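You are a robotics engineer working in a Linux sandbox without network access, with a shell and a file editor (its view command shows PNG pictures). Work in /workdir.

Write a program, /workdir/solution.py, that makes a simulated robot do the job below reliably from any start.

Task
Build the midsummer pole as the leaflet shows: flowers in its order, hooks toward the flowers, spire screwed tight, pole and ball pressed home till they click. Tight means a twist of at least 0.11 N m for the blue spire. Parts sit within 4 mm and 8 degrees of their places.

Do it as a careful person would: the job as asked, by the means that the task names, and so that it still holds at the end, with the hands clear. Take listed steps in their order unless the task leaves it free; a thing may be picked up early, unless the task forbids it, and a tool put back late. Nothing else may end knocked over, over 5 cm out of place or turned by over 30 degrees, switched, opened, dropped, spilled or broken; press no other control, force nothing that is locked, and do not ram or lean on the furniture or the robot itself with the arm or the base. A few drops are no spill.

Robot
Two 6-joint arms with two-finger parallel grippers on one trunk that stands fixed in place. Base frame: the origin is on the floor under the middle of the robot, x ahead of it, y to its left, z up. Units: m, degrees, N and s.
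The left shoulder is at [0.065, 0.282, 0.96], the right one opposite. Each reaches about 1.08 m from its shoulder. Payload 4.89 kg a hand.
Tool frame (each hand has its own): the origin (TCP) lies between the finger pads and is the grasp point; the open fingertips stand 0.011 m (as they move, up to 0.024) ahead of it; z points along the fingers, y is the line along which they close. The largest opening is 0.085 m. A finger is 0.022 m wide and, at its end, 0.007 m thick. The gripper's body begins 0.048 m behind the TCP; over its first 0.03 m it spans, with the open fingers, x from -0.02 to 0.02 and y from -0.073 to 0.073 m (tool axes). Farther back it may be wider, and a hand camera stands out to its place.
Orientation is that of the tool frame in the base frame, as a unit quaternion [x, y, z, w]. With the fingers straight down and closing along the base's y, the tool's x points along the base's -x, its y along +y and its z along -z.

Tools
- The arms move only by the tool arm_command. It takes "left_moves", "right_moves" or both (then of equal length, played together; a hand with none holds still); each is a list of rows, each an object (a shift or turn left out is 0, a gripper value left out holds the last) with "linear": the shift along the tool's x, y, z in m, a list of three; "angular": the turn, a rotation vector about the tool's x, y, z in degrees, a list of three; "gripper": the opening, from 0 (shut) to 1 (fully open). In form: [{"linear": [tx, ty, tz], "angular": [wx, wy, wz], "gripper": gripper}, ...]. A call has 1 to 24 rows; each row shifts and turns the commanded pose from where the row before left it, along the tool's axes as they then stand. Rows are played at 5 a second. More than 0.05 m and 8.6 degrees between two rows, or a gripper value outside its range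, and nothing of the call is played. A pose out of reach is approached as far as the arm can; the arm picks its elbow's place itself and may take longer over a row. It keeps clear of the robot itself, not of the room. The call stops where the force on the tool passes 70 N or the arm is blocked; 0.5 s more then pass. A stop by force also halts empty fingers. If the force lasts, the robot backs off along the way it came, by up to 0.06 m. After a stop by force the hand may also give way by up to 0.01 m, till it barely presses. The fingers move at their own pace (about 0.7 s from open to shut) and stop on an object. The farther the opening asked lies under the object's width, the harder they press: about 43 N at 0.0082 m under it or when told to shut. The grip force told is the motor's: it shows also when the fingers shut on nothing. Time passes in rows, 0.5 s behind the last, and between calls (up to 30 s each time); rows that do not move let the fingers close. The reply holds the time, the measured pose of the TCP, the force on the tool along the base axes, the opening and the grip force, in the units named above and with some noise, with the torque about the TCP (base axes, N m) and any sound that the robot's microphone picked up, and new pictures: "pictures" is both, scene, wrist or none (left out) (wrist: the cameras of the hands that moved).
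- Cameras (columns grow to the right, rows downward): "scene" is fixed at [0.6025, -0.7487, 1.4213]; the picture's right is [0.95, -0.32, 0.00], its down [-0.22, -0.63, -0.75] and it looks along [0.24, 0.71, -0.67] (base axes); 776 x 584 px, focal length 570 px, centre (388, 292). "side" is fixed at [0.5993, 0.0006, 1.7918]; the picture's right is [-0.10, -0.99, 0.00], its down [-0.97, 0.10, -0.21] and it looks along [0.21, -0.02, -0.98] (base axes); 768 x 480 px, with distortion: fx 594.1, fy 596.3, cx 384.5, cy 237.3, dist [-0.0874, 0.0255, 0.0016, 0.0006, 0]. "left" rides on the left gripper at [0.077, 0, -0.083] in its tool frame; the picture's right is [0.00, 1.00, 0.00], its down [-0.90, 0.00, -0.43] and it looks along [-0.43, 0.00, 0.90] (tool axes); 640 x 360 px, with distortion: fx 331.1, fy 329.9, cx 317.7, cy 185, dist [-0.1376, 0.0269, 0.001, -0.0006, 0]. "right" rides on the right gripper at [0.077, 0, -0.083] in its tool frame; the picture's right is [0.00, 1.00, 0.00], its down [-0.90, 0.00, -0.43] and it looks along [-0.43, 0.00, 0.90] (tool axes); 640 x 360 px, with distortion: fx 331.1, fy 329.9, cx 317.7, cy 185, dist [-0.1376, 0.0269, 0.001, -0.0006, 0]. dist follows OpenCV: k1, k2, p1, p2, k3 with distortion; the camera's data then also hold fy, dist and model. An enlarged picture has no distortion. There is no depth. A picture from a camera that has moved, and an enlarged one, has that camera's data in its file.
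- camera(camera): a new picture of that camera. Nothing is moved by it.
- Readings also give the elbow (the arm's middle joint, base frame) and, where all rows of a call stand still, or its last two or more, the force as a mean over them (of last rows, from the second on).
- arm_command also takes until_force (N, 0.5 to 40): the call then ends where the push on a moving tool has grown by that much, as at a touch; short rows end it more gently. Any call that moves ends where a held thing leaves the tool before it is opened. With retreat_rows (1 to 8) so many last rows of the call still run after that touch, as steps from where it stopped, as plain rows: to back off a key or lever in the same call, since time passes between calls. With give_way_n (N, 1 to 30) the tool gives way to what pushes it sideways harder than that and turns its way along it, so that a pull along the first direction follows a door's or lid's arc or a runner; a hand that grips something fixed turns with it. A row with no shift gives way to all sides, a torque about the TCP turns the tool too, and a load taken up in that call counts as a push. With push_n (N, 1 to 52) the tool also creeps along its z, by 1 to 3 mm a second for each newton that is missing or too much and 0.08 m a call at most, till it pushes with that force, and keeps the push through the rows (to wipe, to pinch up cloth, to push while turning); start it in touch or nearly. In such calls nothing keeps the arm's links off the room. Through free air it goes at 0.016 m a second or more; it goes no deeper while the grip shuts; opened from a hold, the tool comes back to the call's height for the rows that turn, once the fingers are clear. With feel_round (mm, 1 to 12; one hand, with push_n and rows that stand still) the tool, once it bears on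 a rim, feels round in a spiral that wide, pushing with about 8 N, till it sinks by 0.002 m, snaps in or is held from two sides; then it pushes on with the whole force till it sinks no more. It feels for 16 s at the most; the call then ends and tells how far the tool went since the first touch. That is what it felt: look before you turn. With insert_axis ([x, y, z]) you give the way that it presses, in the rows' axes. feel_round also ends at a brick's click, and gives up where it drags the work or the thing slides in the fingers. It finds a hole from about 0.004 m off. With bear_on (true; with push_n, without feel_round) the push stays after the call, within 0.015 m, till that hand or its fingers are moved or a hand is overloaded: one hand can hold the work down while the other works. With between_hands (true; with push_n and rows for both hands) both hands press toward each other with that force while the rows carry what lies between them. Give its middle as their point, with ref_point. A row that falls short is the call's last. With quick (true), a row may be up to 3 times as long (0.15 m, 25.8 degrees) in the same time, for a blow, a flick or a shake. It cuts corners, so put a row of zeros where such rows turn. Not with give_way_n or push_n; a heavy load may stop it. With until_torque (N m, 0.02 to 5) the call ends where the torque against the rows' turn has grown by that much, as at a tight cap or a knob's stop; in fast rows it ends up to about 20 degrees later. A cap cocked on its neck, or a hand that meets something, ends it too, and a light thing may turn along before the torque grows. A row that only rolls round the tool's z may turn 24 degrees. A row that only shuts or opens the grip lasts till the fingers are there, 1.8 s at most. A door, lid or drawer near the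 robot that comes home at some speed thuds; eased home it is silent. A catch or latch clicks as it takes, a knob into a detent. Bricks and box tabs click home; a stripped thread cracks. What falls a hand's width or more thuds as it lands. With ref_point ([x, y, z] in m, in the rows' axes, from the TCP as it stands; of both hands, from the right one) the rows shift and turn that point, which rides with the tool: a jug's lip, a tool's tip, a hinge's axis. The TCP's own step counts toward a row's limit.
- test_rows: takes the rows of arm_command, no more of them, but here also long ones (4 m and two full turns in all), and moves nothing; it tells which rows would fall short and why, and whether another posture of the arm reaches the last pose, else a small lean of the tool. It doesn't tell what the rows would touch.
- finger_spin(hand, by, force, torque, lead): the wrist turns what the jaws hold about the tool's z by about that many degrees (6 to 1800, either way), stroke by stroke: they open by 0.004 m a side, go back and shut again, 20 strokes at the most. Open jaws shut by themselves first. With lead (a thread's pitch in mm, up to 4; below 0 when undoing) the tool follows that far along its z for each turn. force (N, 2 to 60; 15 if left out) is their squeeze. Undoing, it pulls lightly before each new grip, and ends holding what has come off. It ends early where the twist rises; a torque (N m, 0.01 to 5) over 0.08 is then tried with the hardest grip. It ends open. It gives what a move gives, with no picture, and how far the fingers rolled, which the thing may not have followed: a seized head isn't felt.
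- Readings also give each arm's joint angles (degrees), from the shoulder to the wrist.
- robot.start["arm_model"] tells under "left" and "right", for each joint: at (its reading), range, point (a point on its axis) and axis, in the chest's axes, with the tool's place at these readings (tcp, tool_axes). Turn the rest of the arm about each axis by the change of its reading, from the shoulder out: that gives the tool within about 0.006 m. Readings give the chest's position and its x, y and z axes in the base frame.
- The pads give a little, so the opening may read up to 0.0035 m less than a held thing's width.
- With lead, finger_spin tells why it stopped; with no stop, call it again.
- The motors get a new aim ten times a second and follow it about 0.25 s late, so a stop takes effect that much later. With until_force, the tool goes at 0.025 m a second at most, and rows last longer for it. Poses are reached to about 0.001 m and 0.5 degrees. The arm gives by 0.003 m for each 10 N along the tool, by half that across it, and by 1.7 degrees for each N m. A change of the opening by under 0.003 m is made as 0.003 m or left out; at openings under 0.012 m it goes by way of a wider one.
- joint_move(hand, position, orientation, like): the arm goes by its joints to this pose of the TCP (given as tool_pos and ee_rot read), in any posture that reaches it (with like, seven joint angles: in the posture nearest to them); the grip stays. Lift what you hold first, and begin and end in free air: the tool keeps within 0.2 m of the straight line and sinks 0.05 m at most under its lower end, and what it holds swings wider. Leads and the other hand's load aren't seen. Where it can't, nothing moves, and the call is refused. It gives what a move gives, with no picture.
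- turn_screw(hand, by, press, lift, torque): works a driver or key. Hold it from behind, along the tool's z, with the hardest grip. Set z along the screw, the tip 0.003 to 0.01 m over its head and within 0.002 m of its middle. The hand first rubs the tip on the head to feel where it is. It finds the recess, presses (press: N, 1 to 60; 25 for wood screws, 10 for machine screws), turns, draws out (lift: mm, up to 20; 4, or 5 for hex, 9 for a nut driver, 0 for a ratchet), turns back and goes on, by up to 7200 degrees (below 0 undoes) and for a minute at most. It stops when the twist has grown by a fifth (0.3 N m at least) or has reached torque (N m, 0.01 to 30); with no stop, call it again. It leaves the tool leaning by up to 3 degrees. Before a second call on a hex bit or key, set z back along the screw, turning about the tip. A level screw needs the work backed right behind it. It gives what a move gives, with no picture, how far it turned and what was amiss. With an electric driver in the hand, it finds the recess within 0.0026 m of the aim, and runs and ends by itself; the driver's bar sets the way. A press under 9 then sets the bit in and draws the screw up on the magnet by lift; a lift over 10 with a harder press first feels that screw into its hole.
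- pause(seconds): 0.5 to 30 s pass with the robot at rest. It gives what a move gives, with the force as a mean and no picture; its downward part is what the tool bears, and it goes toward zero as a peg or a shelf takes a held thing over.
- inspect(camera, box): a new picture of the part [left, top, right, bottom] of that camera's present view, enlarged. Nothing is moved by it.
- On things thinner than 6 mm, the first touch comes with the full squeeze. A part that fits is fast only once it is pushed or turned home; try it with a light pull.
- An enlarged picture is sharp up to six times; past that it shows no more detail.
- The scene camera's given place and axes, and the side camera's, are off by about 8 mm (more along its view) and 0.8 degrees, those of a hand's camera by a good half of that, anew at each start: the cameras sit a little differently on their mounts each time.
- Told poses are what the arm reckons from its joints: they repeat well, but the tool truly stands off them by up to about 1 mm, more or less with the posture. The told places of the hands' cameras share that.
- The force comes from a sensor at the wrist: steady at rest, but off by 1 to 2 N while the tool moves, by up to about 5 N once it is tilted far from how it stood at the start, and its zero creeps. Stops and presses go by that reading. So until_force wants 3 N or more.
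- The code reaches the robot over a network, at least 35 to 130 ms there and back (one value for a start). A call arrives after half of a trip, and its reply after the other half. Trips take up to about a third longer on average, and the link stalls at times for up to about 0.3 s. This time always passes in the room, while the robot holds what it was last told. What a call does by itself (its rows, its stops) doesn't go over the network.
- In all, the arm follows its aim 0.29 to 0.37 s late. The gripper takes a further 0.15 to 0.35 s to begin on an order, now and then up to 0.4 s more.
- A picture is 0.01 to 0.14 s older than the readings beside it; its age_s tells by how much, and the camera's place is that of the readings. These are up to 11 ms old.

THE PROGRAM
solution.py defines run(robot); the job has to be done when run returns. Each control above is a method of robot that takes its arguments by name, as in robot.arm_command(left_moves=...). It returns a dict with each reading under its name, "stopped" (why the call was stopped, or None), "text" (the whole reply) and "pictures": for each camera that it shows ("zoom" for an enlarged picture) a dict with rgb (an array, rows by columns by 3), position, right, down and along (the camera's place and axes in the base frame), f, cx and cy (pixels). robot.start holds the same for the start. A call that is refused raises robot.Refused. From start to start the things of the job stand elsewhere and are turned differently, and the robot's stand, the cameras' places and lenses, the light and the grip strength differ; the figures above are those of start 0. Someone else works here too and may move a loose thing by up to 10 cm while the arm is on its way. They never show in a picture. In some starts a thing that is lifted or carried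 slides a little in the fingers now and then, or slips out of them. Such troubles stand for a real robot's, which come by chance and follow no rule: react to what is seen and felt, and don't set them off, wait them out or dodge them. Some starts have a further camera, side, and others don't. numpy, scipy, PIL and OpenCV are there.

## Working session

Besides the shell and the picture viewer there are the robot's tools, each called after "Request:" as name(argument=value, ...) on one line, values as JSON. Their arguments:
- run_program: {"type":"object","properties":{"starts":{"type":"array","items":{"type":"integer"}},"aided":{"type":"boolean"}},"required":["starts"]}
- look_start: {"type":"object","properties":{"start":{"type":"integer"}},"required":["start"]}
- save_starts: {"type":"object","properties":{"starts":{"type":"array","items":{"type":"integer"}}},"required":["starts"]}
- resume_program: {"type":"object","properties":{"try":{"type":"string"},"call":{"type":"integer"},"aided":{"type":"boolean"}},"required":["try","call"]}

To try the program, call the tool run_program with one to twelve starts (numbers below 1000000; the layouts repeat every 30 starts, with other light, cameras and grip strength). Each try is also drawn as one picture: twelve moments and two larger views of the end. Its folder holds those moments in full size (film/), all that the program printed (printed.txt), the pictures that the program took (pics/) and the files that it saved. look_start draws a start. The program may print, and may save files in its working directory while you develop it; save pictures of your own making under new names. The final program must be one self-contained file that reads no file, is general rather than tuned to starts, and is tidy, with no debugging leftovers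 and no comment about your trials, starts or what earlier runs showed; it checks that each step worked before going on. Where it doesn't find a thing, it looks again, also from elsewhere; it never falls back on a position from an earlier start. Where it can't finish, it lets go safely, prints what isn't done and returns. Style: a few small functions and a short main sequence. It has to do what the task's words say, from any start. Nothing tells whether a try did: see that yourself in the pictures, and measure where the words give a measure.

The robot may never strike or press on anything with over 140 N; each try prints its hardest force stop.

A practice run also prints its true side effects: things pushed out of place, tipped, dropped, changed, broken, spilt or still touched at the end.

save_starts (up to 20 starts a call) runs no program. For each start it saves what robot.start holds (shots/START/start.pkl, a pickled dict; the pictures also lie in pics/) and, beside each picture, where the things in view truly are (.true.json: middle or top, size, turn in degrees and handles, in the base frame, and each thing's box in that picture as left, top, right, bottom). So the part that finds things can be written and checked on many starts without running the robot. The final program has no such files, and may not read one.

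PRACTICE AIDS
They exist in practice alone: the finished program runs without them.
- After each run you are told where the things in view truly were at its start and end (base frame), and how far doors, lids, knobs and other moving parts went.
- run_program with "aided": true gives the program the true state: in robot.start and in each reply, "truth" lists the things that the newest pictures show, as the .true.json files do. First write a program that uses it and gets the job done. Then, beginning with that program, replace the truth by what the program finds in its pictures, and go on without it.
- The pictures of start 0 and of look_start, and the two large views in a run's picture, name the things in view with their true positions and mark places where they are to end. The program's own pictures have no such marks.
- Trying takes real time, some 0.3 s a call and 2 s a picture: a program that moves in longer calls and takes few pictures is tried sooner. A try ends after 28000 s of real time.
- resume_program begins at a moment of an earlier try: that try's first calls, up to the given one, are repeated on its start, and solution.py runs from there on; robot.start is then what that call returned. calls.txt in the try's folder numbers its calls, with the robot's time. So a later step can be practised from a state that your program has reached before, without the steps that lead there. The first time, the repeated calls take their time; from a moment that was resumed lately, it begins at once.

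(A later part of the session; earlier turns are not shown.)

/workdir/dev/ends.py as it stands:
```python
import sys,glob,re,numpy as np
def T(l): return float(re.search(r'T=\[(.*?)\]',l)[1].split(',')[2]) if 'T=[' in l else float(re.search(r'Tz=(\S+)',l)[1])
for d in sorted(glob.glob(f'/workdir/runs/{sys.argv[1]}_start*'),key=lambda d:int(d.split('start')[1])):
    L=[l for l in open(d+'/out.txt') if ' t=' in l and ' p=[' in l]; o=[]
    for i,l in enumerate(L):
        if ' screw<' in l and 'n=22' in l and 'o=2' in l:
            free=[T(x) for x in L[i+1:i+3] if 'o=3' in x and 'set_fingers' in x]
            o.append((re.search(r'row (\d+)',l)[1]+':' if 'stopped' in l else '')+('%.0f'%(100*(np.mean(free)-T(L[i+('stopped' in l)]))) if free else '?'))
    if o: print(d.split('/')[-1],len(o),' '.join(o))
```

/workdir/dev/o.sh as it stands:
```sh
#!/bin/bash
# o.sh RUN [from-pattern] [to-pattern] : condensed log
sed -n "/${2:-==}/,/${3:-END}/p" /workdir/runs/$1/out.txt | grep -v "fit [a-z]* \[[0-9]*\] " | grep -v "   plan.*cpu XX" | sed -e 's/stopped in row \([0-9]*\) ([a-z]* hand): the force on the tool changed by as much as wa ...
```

Request:
run_program(starts=[31,33,37,39,41,44,47,49])

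```text
start 31: the program ran to its end; ended at 1130 s after 565 calls; force stops 0; side effects: none; picture: runs/029_start31/film.png
truly, at the start (base frame, m): pole foot middle [0.868, -0.047, 0.752], turned -96.0 degrees; long crossbar middle [0.674, -0.311, 0.747], turned -91.0 degrees; large wreath middle [0.69, 0.354, 0.771], turned -94.0 degrees; large wreath middle [0.685, 0.282, 0.771], turned -94.0 degrees; short crossbar middle [0.832, -0.307, 0.747], turned -85.0 degrees; small wreath middle [0.681, 0.21, 0.766], turned -94.0 degrees; small wreath middle [0.676, 0.138, 0.766], turned -94.0 degrees; pole sleeve middle [0.771, -0.372, 0.763], turned -89.0 degrees; white flower middle [0.918, 0.17, 0.775], turned -71.0 degrees; blue flower middle [0.945, 0.272, 0.775], turned -71.0 degrees; yellow flower middle [0.861, 0.335, 0.775], turned -71.0 degrees; pink flower middle [0.964, 0.217, 0.775], turned -71.0 degrees; red flower middle [0.899, 0.225, 0.775], turned -71.0 degrees; purple flower middle [0.88, 0.28, 0.775], turned -71.0 degrees; orange flower middle [0.926, 0.326, 0.775], turned -71.0 degrees; little birch middle [0.94, -0.253, 0.796], turned -76.0 degrees
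truly, at the end (base frame, m): pole foot middle [0.869, -0.047, 0.752], turned -97.0 degrees; long crossbar middle [0.874, -0.048, 0.915], turned -98.0 degrees; large wreath middle [0.69, 0.354, 0.771], turned -94.0 degrees; large wreath middle [0.685, 0.282, 0.771], turned -94.0 degrees; short crossbar middle [0.874, -0.047, 0.975], turned -98.0 degrees; small wreath middle [0.681, 0.21, 0.766], turned -94.0 degrees; small wreath middle [0.676, 0.138, 0.766], turned -94.0 degrees; pole sleeve middle [0.889, -0.05, 0.945], turned -83.0 degrees; white flower middle [0.837, 0.068, 0.775], turned -98.0 degrees; blue flower middle [0.833, 0.031, 0.775], turned -156.0 degrees; yellow flower middle [0.829, -0.006, 0.775], turned -157.0 degrees; pink flower middle [0.824, -0.043, 0.775], turned -155.0 degrees; red flower middle [0.82, -0.078, 0.775], turned -157.0 degrees; purple flower middle [0.816, -0.115, 0.775], turned -157.0 degrees; orange flower middle [0.811, -0.152, 0.775], turned -157.0 degrees; little birch middle [0.921, 0.052, 0.796], turned -53.0 degrees
Trouble: the spire does not get tight.
Trouble: the spire is not found.
Trouble: the spire is not found.
Trouble: the spire is not found.
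Trouble: the spire is not found.
Stopped: the spire could not be mounted. Not done: spire, ball, large left wreath, large right wreath, small left wreath, small right wreath

start 33: the program ran to its end; ended at 1106 s after 556 calls; force stops 0; side effects: none; picture: runs/029_start33/film.png
truly, at the start (base frame, m): pole foot middle [0.848, -0.052, 0.752], turned -85.0 degrees; long crossbar middle [0.728, -0.366, 0.747], turned -92.0 degrees; large wreath middle [0.767, 0.378, 0.771], turned -96.0 degrees; large wreath middle [0.759, 0.306, 0.771], turned -96.0 degrees; short crossbar middle [0.826, -0.315, 0.747], turned -80.0 degrees; small wreath middle [0.75, 0.235, 0.766], turned -96.0 degrees; small wreath middle [0.742, 0.163, 0.766], turned -96.0 degrees; pole sleeve middle [0.905, -0.303, 0.763], turned -55.0 degrees; white flower middle [0.881, 0.159, 0.775], turned -80.0 degrees; blue flower middle [0.923, 0.255, 0.775], turned -80.0 degrees; yellow flower middle [0.851, 0.33, 0.775], turned -80.0 degrees; pink flower middle [0.933, 0.198, 0.775], turned -80.0 degrees; red flower middle [0.871, 0.216, 0.775], turned -80.0 degrees; purple flower middle [0.861, 0.273, 0.775], turned -80.0 degrees; orange flower middle [0.913, 0.312, 0.775], turned -80.0 degrees; little birch middle [1.02, -0.155, 0.796], turned -80.0 degrees
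truly, at the end (base frame, m): pole foot middle [0.849, -0.052, 0.752], turned -86.0 degrees; long crossbar middle [0.854, -0.052, 0.915], turned -87.0 degrees; large wreath middle [0.767, 0.378, 0.771], turned -96.0 degrees; large wreath middle [0.759, 0.306, 0.771], turned -96.0 degrees; short crossbar middle [0.855, -0.052, 0.975], turned -88.0 degrees; small wreath middle [0.75, 0.235, 0.766], turned -96.0 degrees; small wreath middle [0.742, 0.163, 0.766], turned -96.0 degrees; pole sleeve middle [0.869, -0.051, 0.945], turned -38.0 degrees; white flower middle [0.795, 0.056, 0.775], turned -87.0 degrees; blue flower middle [0.799, 0.019, 0.775], turned -147.0 degrees; yellow flower middle [0.8, -0.018, 0.775], turned -146.0 degrees; pink flower middle [0.804, -0.055, 0.775], turned -146.0 degrees; red flower middle [0.806, -0.092, 0.775], turned -147.0 degrees; purple flower middle [0.808, -0.129, 0.775], turned -147.0 degrees; orange flower middle [0.811, -0.165, 0.775], turned -147.0 degrees; little birch middle [0.897, -0.154, 0.796], turned -91.0 degrees
Trouble: the spire does not get tight.
Trouble: the spire is not found.
Trouble: the spire is not found.
Trouble: the spire is not found.
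Trouble: the spire is not found.
Stopped: the spire could not be mounted. Not done: spire, ball, large left wreath, large right wreath, small left wreath, small right wreath

start 37: the program ran to its end; ended at 1014 s after 497 calls; force stops 0; side effects: none; picture: runs/029_start37/film.png
truly, at the start (base frame, m): pole foot middle [0.866, -0.047, 0.752], turned -75.0 degrees; long crossbar middle [0.738, -0.378, 0.747], turned -84.0 degrees; large wreath middle [0.717, 0.362, 0.771], turned -83.0 degrees; large wreath middle [0.726, 0.29, 0.771], turned -83.0 degrees; short crossbar middle [0.832, -0.31, 0.747], turned -102.0 degrees; small wreath middle [0.734, 0.219, 0.766], turned -83.0 degrees; small wreath middle [0.743, 0.148, 0.766], turned -83.0 degrees; pole sleeve middle [0.832, -0.426, 0.763], turned -128.0 degrees; white flower middle [0.832, 0.21, 0.775], turned -106.0 degrees; blue flower middle [0.912, 0.278, 0.775], turned -106.0 degrees; yellow flower middle [0.879, 0.378, 0.775], turned -106.0 degrees; pink flower middle [0.896, 0.222, 0.775], turned -106.0 degrees; red flower middle [0.848, 0.266, 0.775], turned -106.0 degrees; purple flower middle [0.863, 0.322, 0.775], turned -106.0 degrees; orange flower middle [0.927, 0.334, 0.775], turned -106.0 degrees; little birch middle [0.983, -0.283, 0.796], turned -91.0 degrees
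truly, at the end (base frame, m): pole foot middle [0.9, -0.036, 0.752], turned -73.0 degrees; long crossbar middle [0.905, -0.033, 0.915], turned -75.0 degrees; large wreath middle [0.717, 0.362, 0.771], turned -83.0 degrees; large wreath middle [0.726, 0.29, 0.771], turned -83.0 degrees; short crossbar middle [0.905, -0.034, 0.975], turned -74.0 degrees; small wreath middle [0.734, 0.219, 0.766], turned -83.0 degrees; small wreath middle [0.743, 0.148, 0.766], turned -83.0 degrees; pole sleeve middle [0.919, -0.03, 0.945], turned -94.0 degrees; white flower middle [0.823, 0.056, 0.775], turned -131.0 degrees; blue flower middle [0.836, 0.022, 0.775], turned -130.0 degrees; yellow flower middle [0.845, -0.014, 0.775], turned 166.0 degrees; pink flower middle [0.856, -0.049, 0.775], turned -131.0 degrees; red flower middle [0.869, -0.083, 0.775], turned -132.0 degrees; purple flower middle [0.878, -0.121, 0.775], turned 165.0 degrees; orange flower middle [0.891, -0.154, 0.775], turned 163.0 degrees; little birch middle [0.905, 0.073, 0.796], turned -74.0 degrees
Trouble: the spire is not in the hand.
Trouble: the spire is not found.
Trouble: the spire is not found.
Trouble: the spire is not found.
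Trouble: the spire is not found.
Stopped: the spire could not be mounted. Not done: spire, ball, large left wreath, large right wreath, small left wreath, small right wreath

start 39: the program ran to its end; ended at 1381 s after 648 calls; force stops 0; side effects: none; picture: runs/029_start39/film.png
truly, at the start (base frame, m): pole foot middle [0.856, -0.053, 0.752], turned -95.0 degrees; long crossbar middle [0.689, -0.322, 0.747], turned -83.0 degrees; large wreath middle [0.659, 0.274, 0.771], turned -90.0 degrees; large wreath middle [0.659, 0.202, 0.771], turned -90.0 degrees; short crossbar middle [0.824, -0.285, 0.747], turned -73.0 degrees; small wreath middle [0.66, 0.13, 0.766], turned -90.0 degrees; small wreath middle [0.66, 0.058, 0.766], turned -90.0 degrees; pole sleeve middle [0.801, -0.426, 0.763], turned -94.0 degrees; white flower middle [0.892, 0.191, 0.775], turned -83.0 degrees; blue flower middle [0.938, 0.285, 0.775], turned -83.0 degrees; yellow flower middle [0.87, 0.364, 0.775], turned -83.0 degrees; pink flower middle [0.946, 0.227, 0.775], turned -83.0 degrees; red flower middle [0.885, 0.249, 0.775], turned -83.0 degrees; purple flower middle [0.877, 0.306, 0.775], turned -83.0 degrees; orange flower middle [0.931, 0.342, 0.775], turned -83.0 degrees; little birch middle [0.971, -0.254, 0.796], turned -98.0 degrees
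truly, at the end (base frame, m): pole foot middle [0.858, -0.053, 0.752], turned -97.0 degrees; long crossbar middle [0.863, -0.054, 0.915], turned -98.0 degrees; large wreath middle [0.659, 0.274, 0.771], turned -90.0 degrees; large wreath middle [0.659, 0.202, 0.771], turned -90.0 degrees; short crossbar middle [0.863, -0.054, 0.975], turned -98.0 degrees; small wreath middle [0.66, 0.13, 0.766], turned -90.0 degrees; small wreath middle [0.66, 0.058, 0.766], turned -90.0 degrees; pole sleeve middle [0.877, -0.056, 0.945], turned -71.0 degrees; white flower middle [0.827, 0.063, 0.775], turned -98.0 degrees; blue flower middle [0.823, 0.027, 0.775], turned -158.0 degrees; yellow flower middle [0.818, -0.011, 0.775], turned -157.0 degrees; pink flower middle [0.813, -0.047, 0.775], turned -157.0 degrees; red flower middle [0.808, -0.084, 0.775], turned -157.0 degrees; purple flower middle [0.803, -0.121, 0.775], turned -157.0 degrees; orange flower middle [0.799, -0.158, 0.775], turned -158.0 degrees; little birch middle [0.912, 0.046, 0.796], turned -75.0 degrees
Trouble: the left birch is not in the hand.
Trouble: the short bar is not in the hand.
Trouble: the spire does not get tight.
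Trouble: the spire is not found.
Trouble: the spire is not found.
Trouble: the spire is not found.
Trouble: the spire is not found.
Stopped: the spire could not be mounted. Not done: spire, ball, large left wreath, large right wreath, small left wreath, small right wreath

start 41: the program ran to its end; ended at 1141 s after 558 calls; force stops 0; side effects: none; picture: runs/029_start41/film.png
truly, at the start (base frame, m): pole foot middle [0.844, -0.045, 0.752], turned -95.0 degrees; long crossbar middle [0.713, -0.286, 0.747], turned -85.0 degrees; large wreath middle [0.721, 0.363, 0.771], turned -96.0 degrees; large wreath middle [0.713, 0.292, 0.771], turned -96.0 degrees; short crossbar middle [0.94, -0.312, 0.747], turned -96.0 degrees; small wreath middle [0.705, 0.22, 0.766], turned -96.0 degrees; small wreath middle [0.697, 0.149, 0.766], turned -96.0 degrees; pole sleeve middle [0.799, -0.34, 0.763], turned -70.0 degrees; white flower middle [0.912, 0.167, 0.775], turned -74.0 degrees; blue flower middle [0.943, 0.266, 0.775], turned -74.0 degrees; yellow flower middle [0.864, 0.334, 0.775], turned -74.0 degrees; pink flower middle [0.959, 0.21, 0.775], turned -74.0 degrees; red flower middle [0.896, 0.222, 0.775], turned -74.0 degrees; purple flower middle [0.88, 0.278, 0.775], turned -74.0 degrees; orange flower middle [0.928, 0.322, 0.775], turned -74.0 degrees; little birch middle [1.052, -0.164, 0.796], turned -88.0 degrees
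truly, at the end (base frame, m): pole foot middle [0.845, -0.046, 0.752], turned -96.0 degrees; long crossbar middle [0.849, -0.046, 0.915], turned -97.0 degrees; large wreath middle [0.721, 0.363, 0.771], turned -96.0 degrees; large wreath middle [0.713, 0.292, 0.771], turned -96.0 degrees; short crossbar middle [0.849, -0.046, 0.975], turned -97.0 degrees; small wreath middle [0.705, 0.22, 0.766], turned -96.0 degrees; small wreath middle [0.697, 0.149, 0.766], turned -96.0 degrees; pole sleeve middle [0.864, -0.048, 0.945], turned -61.0 degrees; white flower middle [0.81, 0.069, 0.775], turned -95.0 degrees; blue flower middle [0.807, 0.033, 0.775], turned -154.0 degrees; yellow flower middle [0.803, -0.004, 0.775], turned -155.0 degrees; pink flower middle [0.8, -0.04, 0.775], turned -155.0 degrees; red flower middle [0.795, -0.077, 0.775], turned -155.0 degrees; purple flower middle [0.791, -0.115, 0.775], turned -154.0 degrees; orange flower middle [0.788, -0.152, 0.775], turned -156.0 degrees; little birch middle [0.896, 0.055, 0.796], turned -78.0 degrees
Trouble: the spire does not get tight.
Trouble: the spire is not found.
Trouble: the spire is not found.
Trouble: the spire is not found.
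Trouble: the spire is not found.
Stopped: the spire could not be mounted. Not done: spire, ball, large left wreath, large right wreath, small left wreath, small right wreath

start 44: the program ran to its end; ended at 1123 s after 564 calls; force stops 0; side effects: none; picture: runs/029_start44/film.png
truly, at the start (base frame, m): pole foot middle [0.882, -0.032, 0.752], turned -86.0 degrees; long crossbar middle [0.671, -0.323, 0.747], turned -98.0 degrees; large wreath middle [0.729, 0.38, 0.771], turned -73.0 degrees; large wreath middle [0.75, 0.311, 0.771], turned -73.0 degrees; short crossbar middle [0.797, -0.312, 0.747], turned -91.0 degrees; small wreath middle [0.771, 0.242, 0.766], turned -73.0 degrees; small wreath middle [0.793, 0.173, 0.766], turned -73.0 degrees; pole sleeve middle [0.777, -0.437, 0.763], turned -73.0 degrees; white flower middle [0.899, 0.169, 0.775], turned -87.0 degrees; blue flower middle [0.952, 0.26, 0.775], turned -87.0 degrees; yellow flower middle [0.889, 0.343, 0.775], turned -87.0 degrees; pink flower middle [0.956, 0.202, 0.775], turned -87.0 degrees; red flower middle [0.896, 0.227, 0.775], turned -87.0 degrees; purple flower middle [0.892, 0.285, 0.775], turned -87.0 degrees; orange flower middle [0.949, 0.317, 0.775], turned -87.0 degrees; little birch middle [0.927, -0.237, 0.796], turned -77.0 degrees
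truly, at the end (base frame, m): pole foot middle [0.883, -0.031, 0.752], turned -88.0 degrees; long crossbar middle [0.888, -0.03, 0.915], turned -89.0 degrees; large wreath middle [0.729, 0.38, 0.771], turned -73.0 degrees; large wreath middle [0.75, 0.311, 0.771], turned -73.0 degrees; short crossbar middle [0.888, -0.031, 0.975], turned -90.0 degrees; small wreath middle [0.771, 0.242, 0.766], turned -73.0 degrees; small wreath middle [0.793, 0.173, 0.766], turned -73.0 degrees; pole sleeve middle [0.904, -0.03, 0.945], turned -44.0 degrees; white flower middle [0.834, 0.079, 0.775], turned -88.0 degrees; blue flower middle [0.835, 0.041, 0.775], turned -148.0 degrees; yellow flower middle [0.837, 0.005, 0.775], turned -148.0 degrees; pink flower middle [0.838, -0.033, 0.775], turned -147.0 degrees; red flower middle [0.839, -0.069, 0.775], turned -148.0 degrees; purple flower middle [0.84, -0.107, 0.775], turned -149.0 degrees; orange flower middle [0.841, -0.144, 0.775], turned -150.0 degrees; little birch middle [0.92, 0.076, 0.796], turned -60.0 degrees
Trouble: the spire does not get tight.
Trouble: the spire is not found.
Trouble: the spire is not found.
Trouble: the spire is not found.
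Trouble: the spire is not found.
Stopped: the spire could not be mounted. Not done: spire, ball, large left wreath, large right wreath, small left wreath, small right wreath

start 47: the program ran to its end; ended at 1108 s after 561 calls; force stops 0; side effects: none; picture: runs/029_start47/film.png
truly, at the start (base frame, m): pole foot middle [0.887, -0.06, 0.752], turned -87.0 degrees; long crossbar middle [0.722, -0.327, 0.747], turned -72.0 degrees; large wreath middle [0.774, 0.373, 0.771], turned -87.0 degrees; large wreath middle [0.778, 0.301, 0.771], turned -87.0 degrees; short crossbar middle [0.835, -0.317, 0.747], turned -93.0 degrees; small wreath middle [0.781, 0.229, 0.766], turned -87.0 degrees; small wreath middle [0.784, 0.157, 0.766], turned -87.0 degrees; pole sleeve middle [0.827, -0.41, 0.763], turned -76.0 degrees; white flower middle [0.877, 0.14, 0.775], turned -95.0 degrees; blue flower middle [0.942, 0.221, 0.775], turned -95.0 degrees; yellow flower middle [0.892, 0.313, 0.775], turned -95.0 degrees; pink flower middle [0.937, 0.164, 0.775], turned -95.0 degrees; red flower middle [0.882, 0.197, 0.775], turned -95.0 degrees; purple flower middle [0.887, 0.255, 0.775], turned -95.0 degrees; orange flower middle [0.947, 0.279, 0.775], turned -95.0 degrees; little birch middle [0.969, -0.277, 0.796], turned -100.0 degrees
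truly, at the end (base frame, m): pole foot middle [0.888, -0.059, 0.752], turned -91.0 degrees; long crossbar middle [0.893, -0.06, 0.915], turned -91.0 degrees; large wreath middle [0.774, 0.373, 0.771], turned -87.0 degrees; large wreath middle [0.778, 0.301, 0.771], turned -87.0 degrees; short crossbar middle [0.893, -0.06, 0.975], turned -91.0 degrees; small wreath middle [0.781, 0.229, 0.766], turned -87.0 degrees; small wreath middle [0.784, 0.157, 0.766], turned -87.0 degrees; pole sleeve middle [0.907, -0.06, 0.945], turned -53.0 degrees; white flower middle [0.844, 0.052, 0.775], turned -91.0 degrees; blue flower middle [0.843, 0.015, 0.775], turned -152.0 degrees; yellow flower middle [0.843, -0.022, 0.775], turned -152.0 degrees; pink flower middle [0.843, -0.059, 0.775], turned -150.0 degrees; red flower middle [0.842, -0.096, 0.775], turned -152.0 degrees; purple flower middle [0.842, -0.132, 0.775], turned -151.0 degrees; orange flower middle [0.842, -0.17, 0.775], turned -151.0 degrees; little birch middle [0.932, 0.042, 0.796], turned -84.0 degrees
Trouble: the spire does not get tight.
Trouble: the spire is not found.
Trouble: the spire is not found.
Trouble: the spire is not found.
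Trouble: the spire is not found.
Stopped: the spire could not be mounted. Not done: spire, ball, large left wreath, large right wreath, small left wreath, small right wreath

start 49: the program ran to its end; ended at 1119 s after 561 calls; force stops 0; side effects: none; picture: runs/029_start49/film.png
truly, at the start (base frame, m): pole foot middle [0.889, -0.049, 0.752], turned -101.0 degrees; long crossbar middle [0.741, -0.31, 0.747], turned -91.0 degrees; large wreath middle [0.738, 0.4, 0.771], turned -95.0 degrees; large wreath middle [0.732, 0.328, 0.771], turned -95.0 degrees; short crossbar middle [0.863, -0.28, 0.747], turned -82.0 degrees; small wreath middle [0.726, 0.256, 0.766], turned -95.0 degrees; small wreath middle [0.719, 0.185, 0.766], turned -95.0 degrees; pole sleeve middle [0.811, -0.396, 0.763], turned -78.0 degrees; white flower middle [0.835, 0.141, 0.775], turned -90.0 degrees; blue flower middle [0.892, 0.228, 0.775], turned -90.0 degrees; yellow flower middle [0.834, 0.315, 0.775], turned -90.0 degrees; pink flower middle [0.893, 0.17, 0.775], turned -90.0 degrees; red flower middle [0.834, 0.199, 0.775], turned -90.0 degrees; purple flower middle [0.834, 0.257, 0.775], turned -90.0 degrees; orange flower middle [0.892, 0.286, 0.775], turned -90.0 degrees; little birch middle [0.969, -0.279, 0.796], turned -85.0 degrees
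truly, at the end (base frame, m): pole foot middle [0.891, -0.049, 0.752], turned -103.0 degrees; long crossbar middle [0.895, -0.051, 0.915], turned -104.0 degrees; large wreath middle [0.738, 0.4, 0.771], turned -95.0 degrees; large wreath middle [0.732, 0.328, 0.771], turned -95.0 degrees; short crossbar middle [0.895, -0.05, 0.975], turned -105.0 degrees; small wreath middle [0.726, 0.256, 0.766], turned -95.0 degrees; small wreath middle [0.719, 0.185, 0.766], turned -95.0 degrees; pole sleeve middle [0.91, -0.054, 0.945], turned -49.0 degrees; white flower middle [0.871, 0.069, 0.775], turned -103.0 degrees; blue flower middle [0.862, 0.033, 0.775], turned -45.0 degrees; yellow flower middle [0.854, -0.003, 0.775], turned -163.0 degrees; pink flower middle [0.846, -0.038, 0.775], turned -162.0 degrees; red flower middle [0.838, -0.075, 0.775], turned -166.0 degrees; purple flower middle [0.829, -0.111, 0.775], turned -164.0 degrees; orange flower middle [0.82, -0.147, 0.775], turned -166.0 degrees; little birch middle [0.953, 0.044, 0.796], turned -68.0 degrees
Trouble: the spire does not get tight.
Trouble: the spire is not found.
Trouble: the spire is not found.
Trouble: the spire is not found.
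Trouble: the spire is not found.
Stopped: the spire could not be mounted. Not done: spire, ball, large left wreath, large right wreath, small left wreath, small right wreath
```

```bash
cd /workdir; python dev/ends.py 029; dev/o.sh 029_start31 '== spire' 'does not get' | sed -n '1,20p;55,100p' | cut -c1-190
```

```text
029_start31 30 2 0 -2 1 -2 1 1 2 -8 3 9 -1 -2 -4 -3 14:-26 3:-27 3:-37 4:-38 4:-32 6:-33 4:-25 4:-26 4:-23 6:-41 4:-22 4:-20 6:-29 8:-37 4:-16
029_start33 30 4:-2 3 -2 -4 16:-1 20:-1 -8 -4 -2 -2 -1 -6 -3 -3 0 -2 16:-11 12:-22 3:-22 4:-27 3:-31 3:-23 3:-25 4:-30 4:-32 4:-21 3:-33 3:-23 4:-29 4:-26
029_start37 13 -5 -3 2 -3 -3 0 3 -4 -5 -7 -8 -13 15:-12
029_start39 30 20:-5 21:-3 -2 22:-3 -2 -5 -3 -1 -5 -7 -3 -1 -3 -1 -3 16:-14 7:-17 7:-15 7:-23 8:-23 7:-18 9:-22 8:-20 7:-18 8:-20 8:-20 8:-15 8:-20 8:-20 8:-18
029_start41 30 -11 -9 -4 1 -1 -1 -4 -9 -4 2 -2 0 -1 0 -14 21:-18 11:-22 11:-21 12:-22 3:-14 4:-18 3:-16 4:-23 14:-29 3:-22 3:-22 3:-25 3:-27 4:-29 3:-20
029_start44 30 -1 1 -5 -5 -2 2 1 2 -3 -3 -3 -3 21:3 7 -2 15:-33 2:-36 3:-42 4:-44 4:-41 3:-35 4:-48 5:-42 3:-12 6:-47 6:-49 3:-18 7:-42 7:-47 6:-44
029_start47 30 -6 -4 -4 -1 -2 -7 -3 4 3 -1 -6 -7 -8 -5 0 19:-23 7:-22 6:-22 7:-16 7:-16 7:-19 7:-24 7:-18 8:-20 6:-15 8:-16 8:-18 7:-20 8:-19 8:-19
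029_start49 30 -5 -3 0 -2 -4 -3 -2 1 -5 1 -3 -5 -4 -4 -3 15:-24 4:-26 3:-21 3:-20 3:-19 4:-26 3:-20 4:-24 6:-28 3:-21 3:-17 4:-19 3:-15 4:-21 4:-20
== spire after call 258 t=497.3
 plan right c4 w27/41 15/33 > 10/33 cpu 0.2
 259 t=501.1 l travel<approach n=13 p=[ 579.8 359.6 1060.4] F=[ 0.1 1.9 -0.5] T=[-0.27, -0.03, -0.12] o=35.6
 260 t=506.8 r travel<approach n=24 p=[643.2 -79.5 858.6] F=[-0.6 0.9 -0.7] T=[-0.1, -0.12, -0.05] o=40.8
 261 t=508.3 r travel<approach n=4 p=[634.6 -78.6 821.3] F=[ 0. 0.8 -1. ] T=[-0.09, -0.08, -0.08] o=40.8
 rest [262] [-0.6 0.6 0. ] [ 0. 0. -0.] 0.87 [84]
 plan right c4 w27/41 15/33 > 10/33 cpu 0.2
 263 t=510.0 r grasp<fetch n=3 p=[634.6 -78.8 821.3] F=[ 0.1 1. -1.3] T=[-0.11, -0.09, -0.08] o=40.8
 264 t=513.3 r grasp<fetch n=3 p=[665.6 -69.6 771.6] F=[-0.1 0.4 -0.5] T=[-0.05, -0.04, -0.01] o=40.8
 265 t=514.6 r set_fingers<grasp n=1 p=[665.6 -69.5 771.5] F=[-0.5 0.6 -0.5] T=[-0.08, -0.08, -0.04] o=27.6
 266 t=516.2 r withdraw<fetch n=4 p=[665.2 -69.5 816.4] F=[ 0. 1.4 -1.9] T=[-0.15, -0.13, -0.1] o=27.6
 267 t=520.8 r travel<align n=19 p=[ 881.6 -49.8 1047.5] F=[-0.1 1. -0.7] T=[-0.16, -0.06, -0.07] o=27.6
 268 t=524.3 l travel<watch n=14 p=[ 855.2 141.2 1123.9] F=[-3.3 -1.3 0.1] T=[0.14, -0.36, 0.3] o=35.6
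 reg [269, 270] [ 0.7 -0.7 -0. ] [ 0. 0. -0.] 0.73 [245 165] drift [1. 0.3]
 measure vs seat [ 0.6 0.1 34.3] [0.1 0.6 0. ] | vs guess [1.4 0.1 0.1] [-0.1 0.8 -0. ] held 0.59 [74 35]
 271 t=526.4 r lower<mount n=3 p=[ 881. -50.2 1028.4] F=[ 0. 1.4 -1.1] T=[-0.17, -0.08, -0.1] o=27.6
 272 t=529.5 r lower<mount n=13 p=[ 880.8 -50. 1016. ] F=[-1.1 1.7 -0.4] T=[0.04, -0.17, -0.07] o=27.6 FSTOP13
 273 t=533.1 l travel<screw n=14 p=[ 579.9 360.4 1060.1] F=[ 0.3 1.9 -1.2] T=[-0.26, -0.05, -0.11] o=35.6
 274 t=534.4 r set_fingers<screw n=1 p=[ 881.6 -50.5 1016. ] F=[-0.4 0.9 -1.5] T=[-0.13, -0.16, -0.08] o=36.8
 275 t=537.3 r screw<mount n=11 p=[ 885.3 -53.2 1012.9] F=[-0.9 1.2 -0.4] T=[-0.14, -0.14, -0.09] o=36.8
 310 t=641.1 r set_fingers<screw n=1 p=[ 882.7 -46.7 1013.3] F=[ 0.1 1.4 -1.1] T=[-0.2, -0.07, -0.1] o=36.8
 311 t=645.0 r screw<mount n=16 p=[ 885.1 -53.9 1013.4] F=[-0.9 0.9 -0.1] T=[-0.09, -0.14, -0.1] o=36.8
 312 t=646.3 r set_fingers<screw n=1 p=[ 885.1 -53.8 1013.5] F=[-0.8 0.8 -0.1] T=[-0.06, -0.22, -0.1] o=28.0
 313 t=652.2 r screw<mount n=22 p=[ 882.5 -47.2 1012.9] F=[ 0.3 1.3 -0.5] T=[-0.18, -0.06, -0.11] o=28.0
 314 t=653.5 r set_fingers<screw n=1 p=[ 882.5 -47.3 1013. ] F=[ 0.1 0.8 -0.6] T=[-0.12, -0.03, -0.08] o=36.8
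 315 t=657.4 r screw<mount n=16 p=[ 885.2 -53.1 1013. ] F=[-0.8 1.4 -0.4] T=[-0.12, -0.15, -0.09] o=36.8
 316 t=659.0 r set_fingers<screw n=1 p=[ 885.3 -53.3 1013.2] F=[-0.5 1.1 -0.1] T=[-0.14, -0.14, -0.12] o=27.6
 317 t=664.5 r screw<mount n=22 p=[ 883.1 -47.3 1012.9] F=[ 0.8 -0.9 -1.4] T=[-0.2, -0.1, -0.12] o=27.2
 318 t=665.8 r set_fingers<screw n=1 p=[ 882.1 -46.8 1012.8] F=[-0.2 0.7 -1.4] T=[-0.11, -0.1, -0.03] o=36.4
 319 t=669.7 r screw<mount n=16 p=[ 885.6 -53.9 1014. ] F=[-0.3 0.6 -0.9] T=[0.01, -0.1, -0.05] o=36.8
 320 t=671.0 r set_fingers<screw n=1 p=[ 885.5 -53.9 1014.1] F=[-1.1 1.1 -0.9] T=[0.0, -0.16, -0.07] o=28.0
 321 t=676.1 r screw<mount n=22 p=[ 882.8 -47.4 1013.8] F=[-0.1 1.3 2.2] T=[-0.12, -0.15, -0.03] o=28.0
 322 t=677.5 r set_fingers<screw n=1 p=[ 883.1 -46.7 1012.7] F=[-0.5 0.8 -1.3] T=[-0.15, -0.17, -0.04] o=36.8
 323 t=681.4 r screw<mount n=16 p=[ 885.1 -54.4 1013.6] F=[-0.3 0.1 -1.3] T=[0.07, -0.12, -0.02] o=36.8
 324 t=682.9 r set_fingers<screw n=1 p=[ 885. -54.3 1013.7] F=[-0.3 0. -0.8] T=[0.07, -0.04, -0.01] o=27.6
 325 t=688.0 r screw<mount n=22 p=[ 882.3 -47. 1013.3] F=[ 0.7 -0.6 -1. ] T=[-0.18, -0.24, -0.05] o=27.6
 326 t=689.1 r set_fingers<screw n=1 p=[ 882.2 -47. 1013.3] F=[-0.3 1.4 -1.3] T=[-0.22, -0.13, -0.07] o=37.2
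 327 t=693.0 r screw<mount n=16 p=[ 885.6 -53.4 1013. ] F=[-0.7 0.8 -1.2] T=[-0.02, -0.14, -0.08] o=37.2
 328 t=694.6 r set_fingers<screw n=1 p=[ 885.6 -53.4 1013. ] F=[-0.9 0.6 -1.2] T=[0.0, -0.15, -0.07] o=27.2
 329 t=700.9 r screw<mount n=22 p=[ 882.7 -47. 1013.1] F=[ 1.7 -0.7 -1.5] T=[-0.13, -0.22, -0.06] o=27.2
 330 t=702.2 r set_fingers<screw n=1 p=[ 882.4 -46.6 1013.3] F=[-0.5 1.3 -1.4] T=[-0.18, -0.16, -0.1] o=37.2
 331 t=706.1 r screw<mount n=16 p=[ 884.8 -53.9 1013.3] F=[-0.7 0.9 -0.3] T=[-0.08, -0.11, -0.07] o=37.2
 332 t=707.6 r set_fingers<screw n=1 p=[ 885.2 -54.2 1013.4] F=[ 1.6 -0.5 -0.2] T=[-0.04, -0.11, -0.07] o=27.6
 333 t=713.1 r screw<mount n=22 p=[ 882.4 -46.8 1013.2] F=[ 2. 0.2 -1.4] T=[-0.19, -0.21, -0.05] o=27.6
 334 t=714.4 r set_fingers<screw n=1 p=[ 882.5 -46.8 1013.1] F=[ 0. 1.4 -1.8] T=[-0.21, -0.16, -0.08] o=36.8
 335 t=718.4 r screw<mount n=16 p=[ 884.8 -53.3 1013.3] F=[-0.1 0.5 -1.2] T=[0.05, -0.09, -0.02] o=36.8
 336 t=719.9 r set_fingers<screw n=1 p=[ 885.2 -53.8 1013.6] F=[ 1.4 -0.9 -0.7] T=[0.05, -0.17, -0.08] o=27.6
 337 t=724.4 r screw<mount n=22 p=[ 883.1 -50.4 1013.3] F=[ 0.8 0. -1.1] T=[-0.03, -0.18, -0.25] o=27.6 STOP14: the torque grew by the amount asked
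 338 t=725.5 r screw<mount n=2 p=[ 883.3 -49.9 1013.3] F=[ 0. 0.4 -0.8] T=[-0.07, -0.14, 0.2] o=27.6
 339 t=726.8 r set_fingers<screw n=1 p=[ 883.3 -49.9 1013.2] F=[-0.1 1. -1.5] T=[-0.09, -0.14, -0.06] o=36.8
 340 t=729.7 r screw<mount n=11 p=[ 884.6 -54. 1014. ] F=[-0.9 0.2 -0.6] T=[0.02, -0.13, -0.05] o=36.8
 341 t=731.0 r set_fingers<screw n=1 p=[ 885. -54.3 1014. ] F=[ 1. -1. -0.1] T=[0.03, -0.02, -0.05] o=27.6
 342 t=732.1 r screw<mount n=22 p=[ 885.4 -54.1 1014.2] F=[-0.2 -0.2 -0.6] T=[-0.04, -0.13, -0.26] o=27.6 STOP3: the torque grew by the amount asked
 343 t=733.2 r screw<mount n=2 p=[ 885.2 -53.9 1014.2] F=[-0.2 0.8 -0.3] T=[-0.01, -0.12, 0.24] o=27.2
 344 t=734.6 r set_fingers<screw n=1 p=[ 885.1 -53.9 1014.2] F=[-0.2 0.9 -0.7] T=[-0.05, -0.06, -0.03] o=36.8
 345 t=735.9 r screw<mount n=3 p=[ 885.7 -54.1 1013.2] F=[-0.7 1.3 -0.5] T=[-0.1, -0.13, -0.08] o=36.8
 346 t=737.4 r set_fingers<screw n=1 p=[ 885.7 -54.1 1013.4] F=[-0.5 1.1 0.5] T=[-0.11, 0.09, -0.06] o=26.8
 347 t=738.5 r screw<mount n=22 p=[ 885.6 -54.1 1013.4] F=[ 0.6 0.4 -0.7] T=[-0.03, -0.08, -0.35] o=26.8 STOP3: the torque grew by the amount asked
 348 t=739.6 r screw<mount n=2 p=[ 885.3 -53.9 1013.4] F=[0.2 0.7 0.2] T=[-0.07, -0.08, 0.31] o=26.8
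 349 t=740.8 r set_fingers<screw n=1 p=[ 885.2 -54. 1013.1] F=[-0.8 0.6 -0.8] T=[-0.02, -0.16, -0.06] o=37.6
 350 t=742.1 r screw<mount n=3 p=[ 885.3 -53.6 1013.8] F=[-1.3 0.7 -0.8] T=[-0.01, -0.22, -0.09] o=37.6
 351 t=743.4 r set_fingers<screw n=1 p=[ 885.5 -53.8 1014. ] F=[ 0.1 0.1 -0.4] T=[0.0, -0.21, -0.08] o=27.2
 352 t=745.1 r screw<mount n=22 p=[ 885. -53.9 1013.8] F=[ 0.3 0.8 -0.1] T=[-0.04, -0.21, -0.33] o=27.2 STOP4: the torque grew by the amount asked
 353 t=746.2 r screw<mount n=2 p=[ 884.7 -54. 1013.8] F=[ 0.1 0.9 -0.1] T=[-0.03, -0.11, 0.3] o=26.8
 354 t=747.5 r set_fingers<screw n=1 p=[ 884.7 -53.8 1013.8] F=[-0.5 0.8 -0.7] T=[-0.02, -0.09, -0.08] o=37.6
 355 t=748.9 r screw<mount n=3 p=[ 884.7 -53.6 1013.1] F=[-0.6 0.7 -1. ] T=[0.0, -0.13, -0.07] o=37.6
```

```bash
cd /workdir; dev/o.sh 029_start37 '== spire' 'find spire' | sed -n '1,22p;48,80p' | cut -c1-190; grep -n "reg \|mishap" runs/029_start37/out.txt | cut -c1-150 | tail -22
```

```text
== spire after call 262 t=503.2
 plan right c4 w27/41 15/33 > 15/33 cpu 0.2
 263 t=506.7 r travel<approach n=12 p=[ 661.1 -138.8 821.7] F=[-0.7 1.2 0.7] T=[-0.19, 0.0, -0.08] o=40.6
 rest [264] [-0. -0.4 0. ] [-0. -0. -0.] 0.73 [67]
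 plan right c4 w27/41 15/33 > 15/33 cpu 0.2
 265 t=508.2 r grasp<fetch n=3 p=[ 660.8 -139.7 821.5] F=[-0.6 1.3 0.4] T=[-0.19, -0.03, -0.1] o=40.6
 266 t=511.4 r grasp<fetch n=4 p=[ 692.7 -131.4 771.1] F=[-0.6 0.9 0.1] T=[-0.14, -0.04, -0.07] o=40.6
 267 t=512.6 r set_fingers<grasp n=1 p=[ 692.7 -131.4 771.2] F=[-0.7 0.9 0.3] T=[-0.16, -0.08, -0.09] o=27.5
 268 t=514.1 r withdraw<fetch n=4 p=[ 692.7 -131.8 816.6] F=[-1.1 0.4 -0.5] T=[-0.07, -0.14, -0.06] o=27.5
 269 t=519.5 l travel<align n=24 p=[ 595.7 340.8 1060.3] F=[ 0. -0.1 1.9] T=[0.06, 0.06, 0.0] o=32.0
 270 t=521.2 l travel<align n=5 p=[ 579.5 359.2 1060.8] F=[-0.6 -0.8 1.9] T=[0.15, 0.03, 0.06] o=32.0
 271 t=525.6 r travel<align n=19 p=[ 879.9 -42.2 1047. ] F=[-1.1 0.8 0.2] T=[-0.13, -0.09, -0.07] o=27.5
 272 t=529.1 l travel<watch n=14 p=[ 851. 149.6 1126. ] F=[-0.8 -1.1 2.4] T=[0.29, 0.01, 0.08] o=32.0
 reg [273, 274] [ 0.5 0.5 -0. ] [-0. 0. -0.] 0.74 [310 120] drift [0.7 1. ]
 measure vs seat [ 0.5 0.2 34.1] [-0.3 -0.1 -0.2] | vs guess [0.1 1.6 0.4] [-0.5 -0.1 -0. ] held 0.62 [62 46]
 275 t=531.0 r lower<mount n=3 p=[ 879.9 -43.2 1028. ] F=[-0.9 0.8 -0.3] T=[-0.14, -0.1, -0.08] o=27.5
 276 t=534.1 r lower<mount n=13 p=[ 880.2 -42.9 1015.8] F=[-2.8 -0.7 0.4] T=[-0.08, -0.13, -0.08] o=27.5 FSTOP13
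 277 t=537.6 l travel<screw n=14 p=[ 579.5 359.8 1059.9] F=[-0.1 -1.3 2. ] T=[0.22, 0.1, 0.07] o=32.0
 278 t=538.8 r set_fingers<screw n=1 p=[ 880.4 -42. 1015.5] F=[-1.1 0.7 0.1] T=[-0.11, -0.12, -0.07] o=37.1
 279 t=541.2 r screw<mount n=9 p=[ 882.5 -44.8 1012.7] F=[-1.3 0.7 -0.5] T=[-0.08, -0.17, -0.1] o=37.1
 280 t=542.6 r set_fingers<screw n=1 p=[ 882.9 -45.1 1012.9] F=[-0.1 -0.4 0.1] T=[-0.1, -0.28, -0.17] o=27.5
 281 t=548.1 r screw<mount n=22 p=[ 879.3 -37.2 1013.7] F=[ 3. -2.4 0.5] T=[-0.11, -0.11, -0.04] o=27.5
 307 t=621.4 r screw<mount n=22 p=[ 879.3 -35.5 1013.7] F=[2.2 2.9 0.9] T=[-0.02, -0.05, -0.1] o=27.5
 308 t=622.6 r set_fingers<screw n=1 p=[ 878.9 -36.4 1012.8] F=[-0.3 1.1 -0.4] T=[-0.16, -0.06, -0.07] o=37.8
 309 t=626.5 r screw<mount n=16 p=[ 881.7 -44.2 1013.4] F=[-1.4 1. -0.4] T=[-0.12, -0.19, -0.12] o=37.8
 310 t=627.7 r set_fingers<screw n=1 p=[ 882.9 -45.2 1013.8] F=[ 1.4 -0.2 0.7] T=[-0.16, -0.25, -0.17] o=27.5
 311 t=632.7 r screw<mount n=22 p=[ 878.8 -35.2 1013.7] F=[2.6 2.3 2.5] T=[-0.14, 0.07, -0.04] o=27.5
 312 t=633.9 r set_fingers<screw n=1 p=[ 878.4 -36. 1012.7] F=[-0.4 1.1 0.2] T=[-0.14, -0.01, -0.08] o=37.1
 313 t=637.7 r screw<mount n=16 p=[ 881.9 -44.8 1013. ] F=[-1.5 0.7 -0.7] T=[-0.08, -0.19, -0.12] o=37.1
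 314 t=639.0 r set_fingers<screw n=1 p=[ 882.7 -45.7 1013.3] F=[1.4 0.1 0.4] T=[-0.21, -0.19, -0.16] o=27.5
 315 t=644.4 r screw<mount n=22 p=[ 878.6 -34.3 1013.8] F=[2.2 3.4 1.2] T=[0.21, -0.01, -0.03] o=27.5
 316 t=645.8 r set_fingers<screw n=1 p=[ 878.3 -36.4 1012.8] F=[-0.2 1. -0.2] T=[-0.14, -0.02, -0.08] o=36.8
 317 t=649.6 r screw<mount n=16 p=[ 882.6 -44.1 1013.6] F=[-1.4 0.3 -0.2] T=[-0.04, -0.17, -0.11] o=36.8
 318 t=651.0 r set_fingers<screw n=1 p=[ 883.4 -45. 1014.4] F=[ 1.9 -1.3 0.3] T=[-0.09, -0.2, -0.12] o=27.5
 319 t=656.6 r screw<mount n=22 p=[ 878.4 -33.9 1014.4] F=[2.1 5.6 2. ] T=[-0.02, -0.13, -0.03] o=27.5
 320 t=658.2 r set_fingers<screw n=1 p=[ 878.4 -33.6 1014.4] F=[ 0.2 1.2 -0.2] T=[-0.15, 0.02, -0.1] o=37.1
 321 t=662.0 r screw<mount n=16 p=[ 882.2 -46.3 1011.5] F=[-1. 0.6 -0.4] T=[-0.08, -0.14, -0.07] o=37.1
 322 t=663.3 r screw<mount n=3 p=[ 881.8 -43.9 1013. ] F=[-1.1 0.6 -0.5] T=[-0.05, -0.17, -0.1] o=37.1
 323 t=664.5 r set_fingers<screw n=1 p=[ 883. -45.4 1013.7] F=[ 1.9 -1.2 0.2] T=[-0.16, -0.24, -0.18] o=28.2
 324 t=670.3 r screw<mount n=22 p=[ 877.7 -34.1 1014.3] F=[1.5 4.8 1.4] T=[0.13, -0.05, 0.01] o=28.2
 325 t=672.0 r set_fingers<screw n=1 p=[ 877.9 -33.8 1014.3] F=[0.2 0.9 0. ] T=[-0.12, 0.03, -0.07] o=36.8
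 326 t=675.8 r screw<mount n=16 p=[ 882.7 -46. 1011.3] F=[-1. 0.8 -0.9] T=[-0.05, -0.15, -0.09] o=36.8
 327 t=677.0 r screw<mount n=3 p=[ 881.8 -45.4 1013.6] F=[-0.8 0.7 -1.1] T=[-0.03, -0.15, -0.09] o=36.8
 328 t=678.2 r set_fingers<screw n=1 p=[ 883. -46.7 1014.7] F=[ 2.4 -2.1 0.8] T=[-0.13, -0.27, -0.2] o=28.2
 329 t=684.8 r screw<mount n=22 p=[ 877.8 -32. 1015.1] F=[2.2 6.5 3.4] T=[0.03, -0.04, 0.04] o=27.2
 330 t=686.5 r set_fingers<screw n=1 p=[ 877.8 -32.5 1015.1] F=[ 0.3 1.1 -0.6] T=[-0.17, 0.0, -0.09] o=36.8
 331 t=690.3 r screw<mount n=16 p=[ 882.6 -46.9 1010.6] F=[-1.1 0.9 -0.3] T=[-0.12, -0.14, -0.09] o=36.8
 332 t=691.5 r screw<mount n=3 p=[ 881.9 -45.2 1014.2] F=[ 0.5 -1.5 -0.8] T=[-0.07, -0.21, -0.17] o=37.1
 333 t=692.7 r set_fingers<screw n=1 p=[ 883.5 -46.3 1016.7] F=[ 3.6 -3.7 3.9] T=[-0.08, -0.22, -0.23] o=26.9
 334 t=697.3 r screw<mount n=22 p=[ 877.8 -35.5 1016.5] F=[ 1.6 1.7 -0.1] T=[-0.05, -0.11, -0.08] o=26.2 STOP15: the torque grew by the amount asked
 335 t=698.3 r screw<mount n=2 p=[ 877.8 -34.3 1016.4] F=[ 0.8 3.6 -0.2] T=[-0.06, -0.08, 0.02] o=26.2
 336 t=699.5 r set_fingers<screw n=1 p=[ 878.4 -35.2 1016.1] F=[-1. 0.8 -0.5] T=[-0.11, -0.12, -0.1] o=37.1
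 337 t=702.4 r screw<mount n=11 p=[ 881.8 -44.3 1013.8] F=[-1.4 0.6 -0.3] T=[-0.09, -0.24, -0.15] o=37.1
 338 t=703.6 r set_fingers<screw n=1 p=[ 883.7 -46.5 1016. ] F=[ 2.8 -2.7 1.7] T=[-0.11, -0.36, -0.26] o=25.3
 339 t=710.5 r screw<mount n=22 p=[ 876.5 -28. 1021.1] F=[3.1 6.7 2.7] T=[-0.19, 0.09, -0.01] o=17.9 STOP22: the torque grew by the amount asked
158:    reg [117, 118] [ 0.9  0.2 -0. ] [ 0. -0. -0.] 0.65 [122 219] drift [0.9 0.5]
164:    reg [123, 124] [ 0.4  0.5 -0. ] [ 0. -0.  0.] 0.59 [ 99 206] drift [0.8 0.3]
178:    reg [134, 135] [-0.6 -0.1  0. ] [ 0. -0. -0.] 0.68 [ 71 208] drift [0.6 0.7]
184:    reg [140, 141] [-0.1  0.1  0. ] [ 0. -0.  0.] 0.61 [ 66 190] drift [0.5 0.6]
198:    reg [151, 152] [ 0.1 -0.8 -0. ] [-0.  0. -0.] 0.77 [100 307] drift [0.4 0.9]
204:    reg [157, 158] [ 0.3  0.1 -0. ] [-0.  0.  0.] 0.69 [106 258] drift [0.3 0.6]
217:    reg [167, 168] [-0.2  0.9 -0. ] [0.  0.  0.1] 0.75 [ 78 131] drift [0.6 0.7]
223:    reg [173, 174] [ 0.1 -0.3 -0. ] [ 0.   0.  -0.1] 0.69 [ 82 125] drift [0.6 0.8]
239:    reg [188, 189] [-0.8 -0.5 -0. ] [0.  0.  0.2] 0.52 [186 182] drift [0.3 1.1]
259:    reg [205, 206] [-0.2 -0.2  0. ] [ 0. -0. -0.] 0.61 [19 91] drift [0.2 0.4]
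266:    reg [212, 213] [ 0.3  0.3 -0. ] [ 0. -0. -0.] 0.53 [ 56 118] drift [0.1 0.2]
282:    reg [225, 226] [ 0.9 -0.  -0. ] [ 0.  0. -0.] 0.82 [229  81] drift [0.6 0.4]
289:    reg [232, 233] [-0.1  0.1 -0. ] [ 0.  0. -0.] 0.66 [249  97] drift [0.6 0.3]
317:    reg [255, 256] [-0.2 -0.7  0. ] [ 0.  0. -0.] 0.64 [ 99 181] drift [0.6 0.7]
323:    reg [261, 262] [0.  0.3 0. ] [ 0.  0. -0.] 0.55 [ 65 225] drift [0.4 0.5]
338:    reg [273, 274] [ 0.5  0.5 -0. ] [-0.  0. -0.] 0.74 [310 120] drift [0.7 1. ]
410:! mishap: the spire is not in the hand
455:! mishap: the spire is not found
498:! mishap: the spire is not found
541:! mishap: the spire is not found
584:! mishap: the spire is not found
585:! mishap: the spire could not be mounted
```

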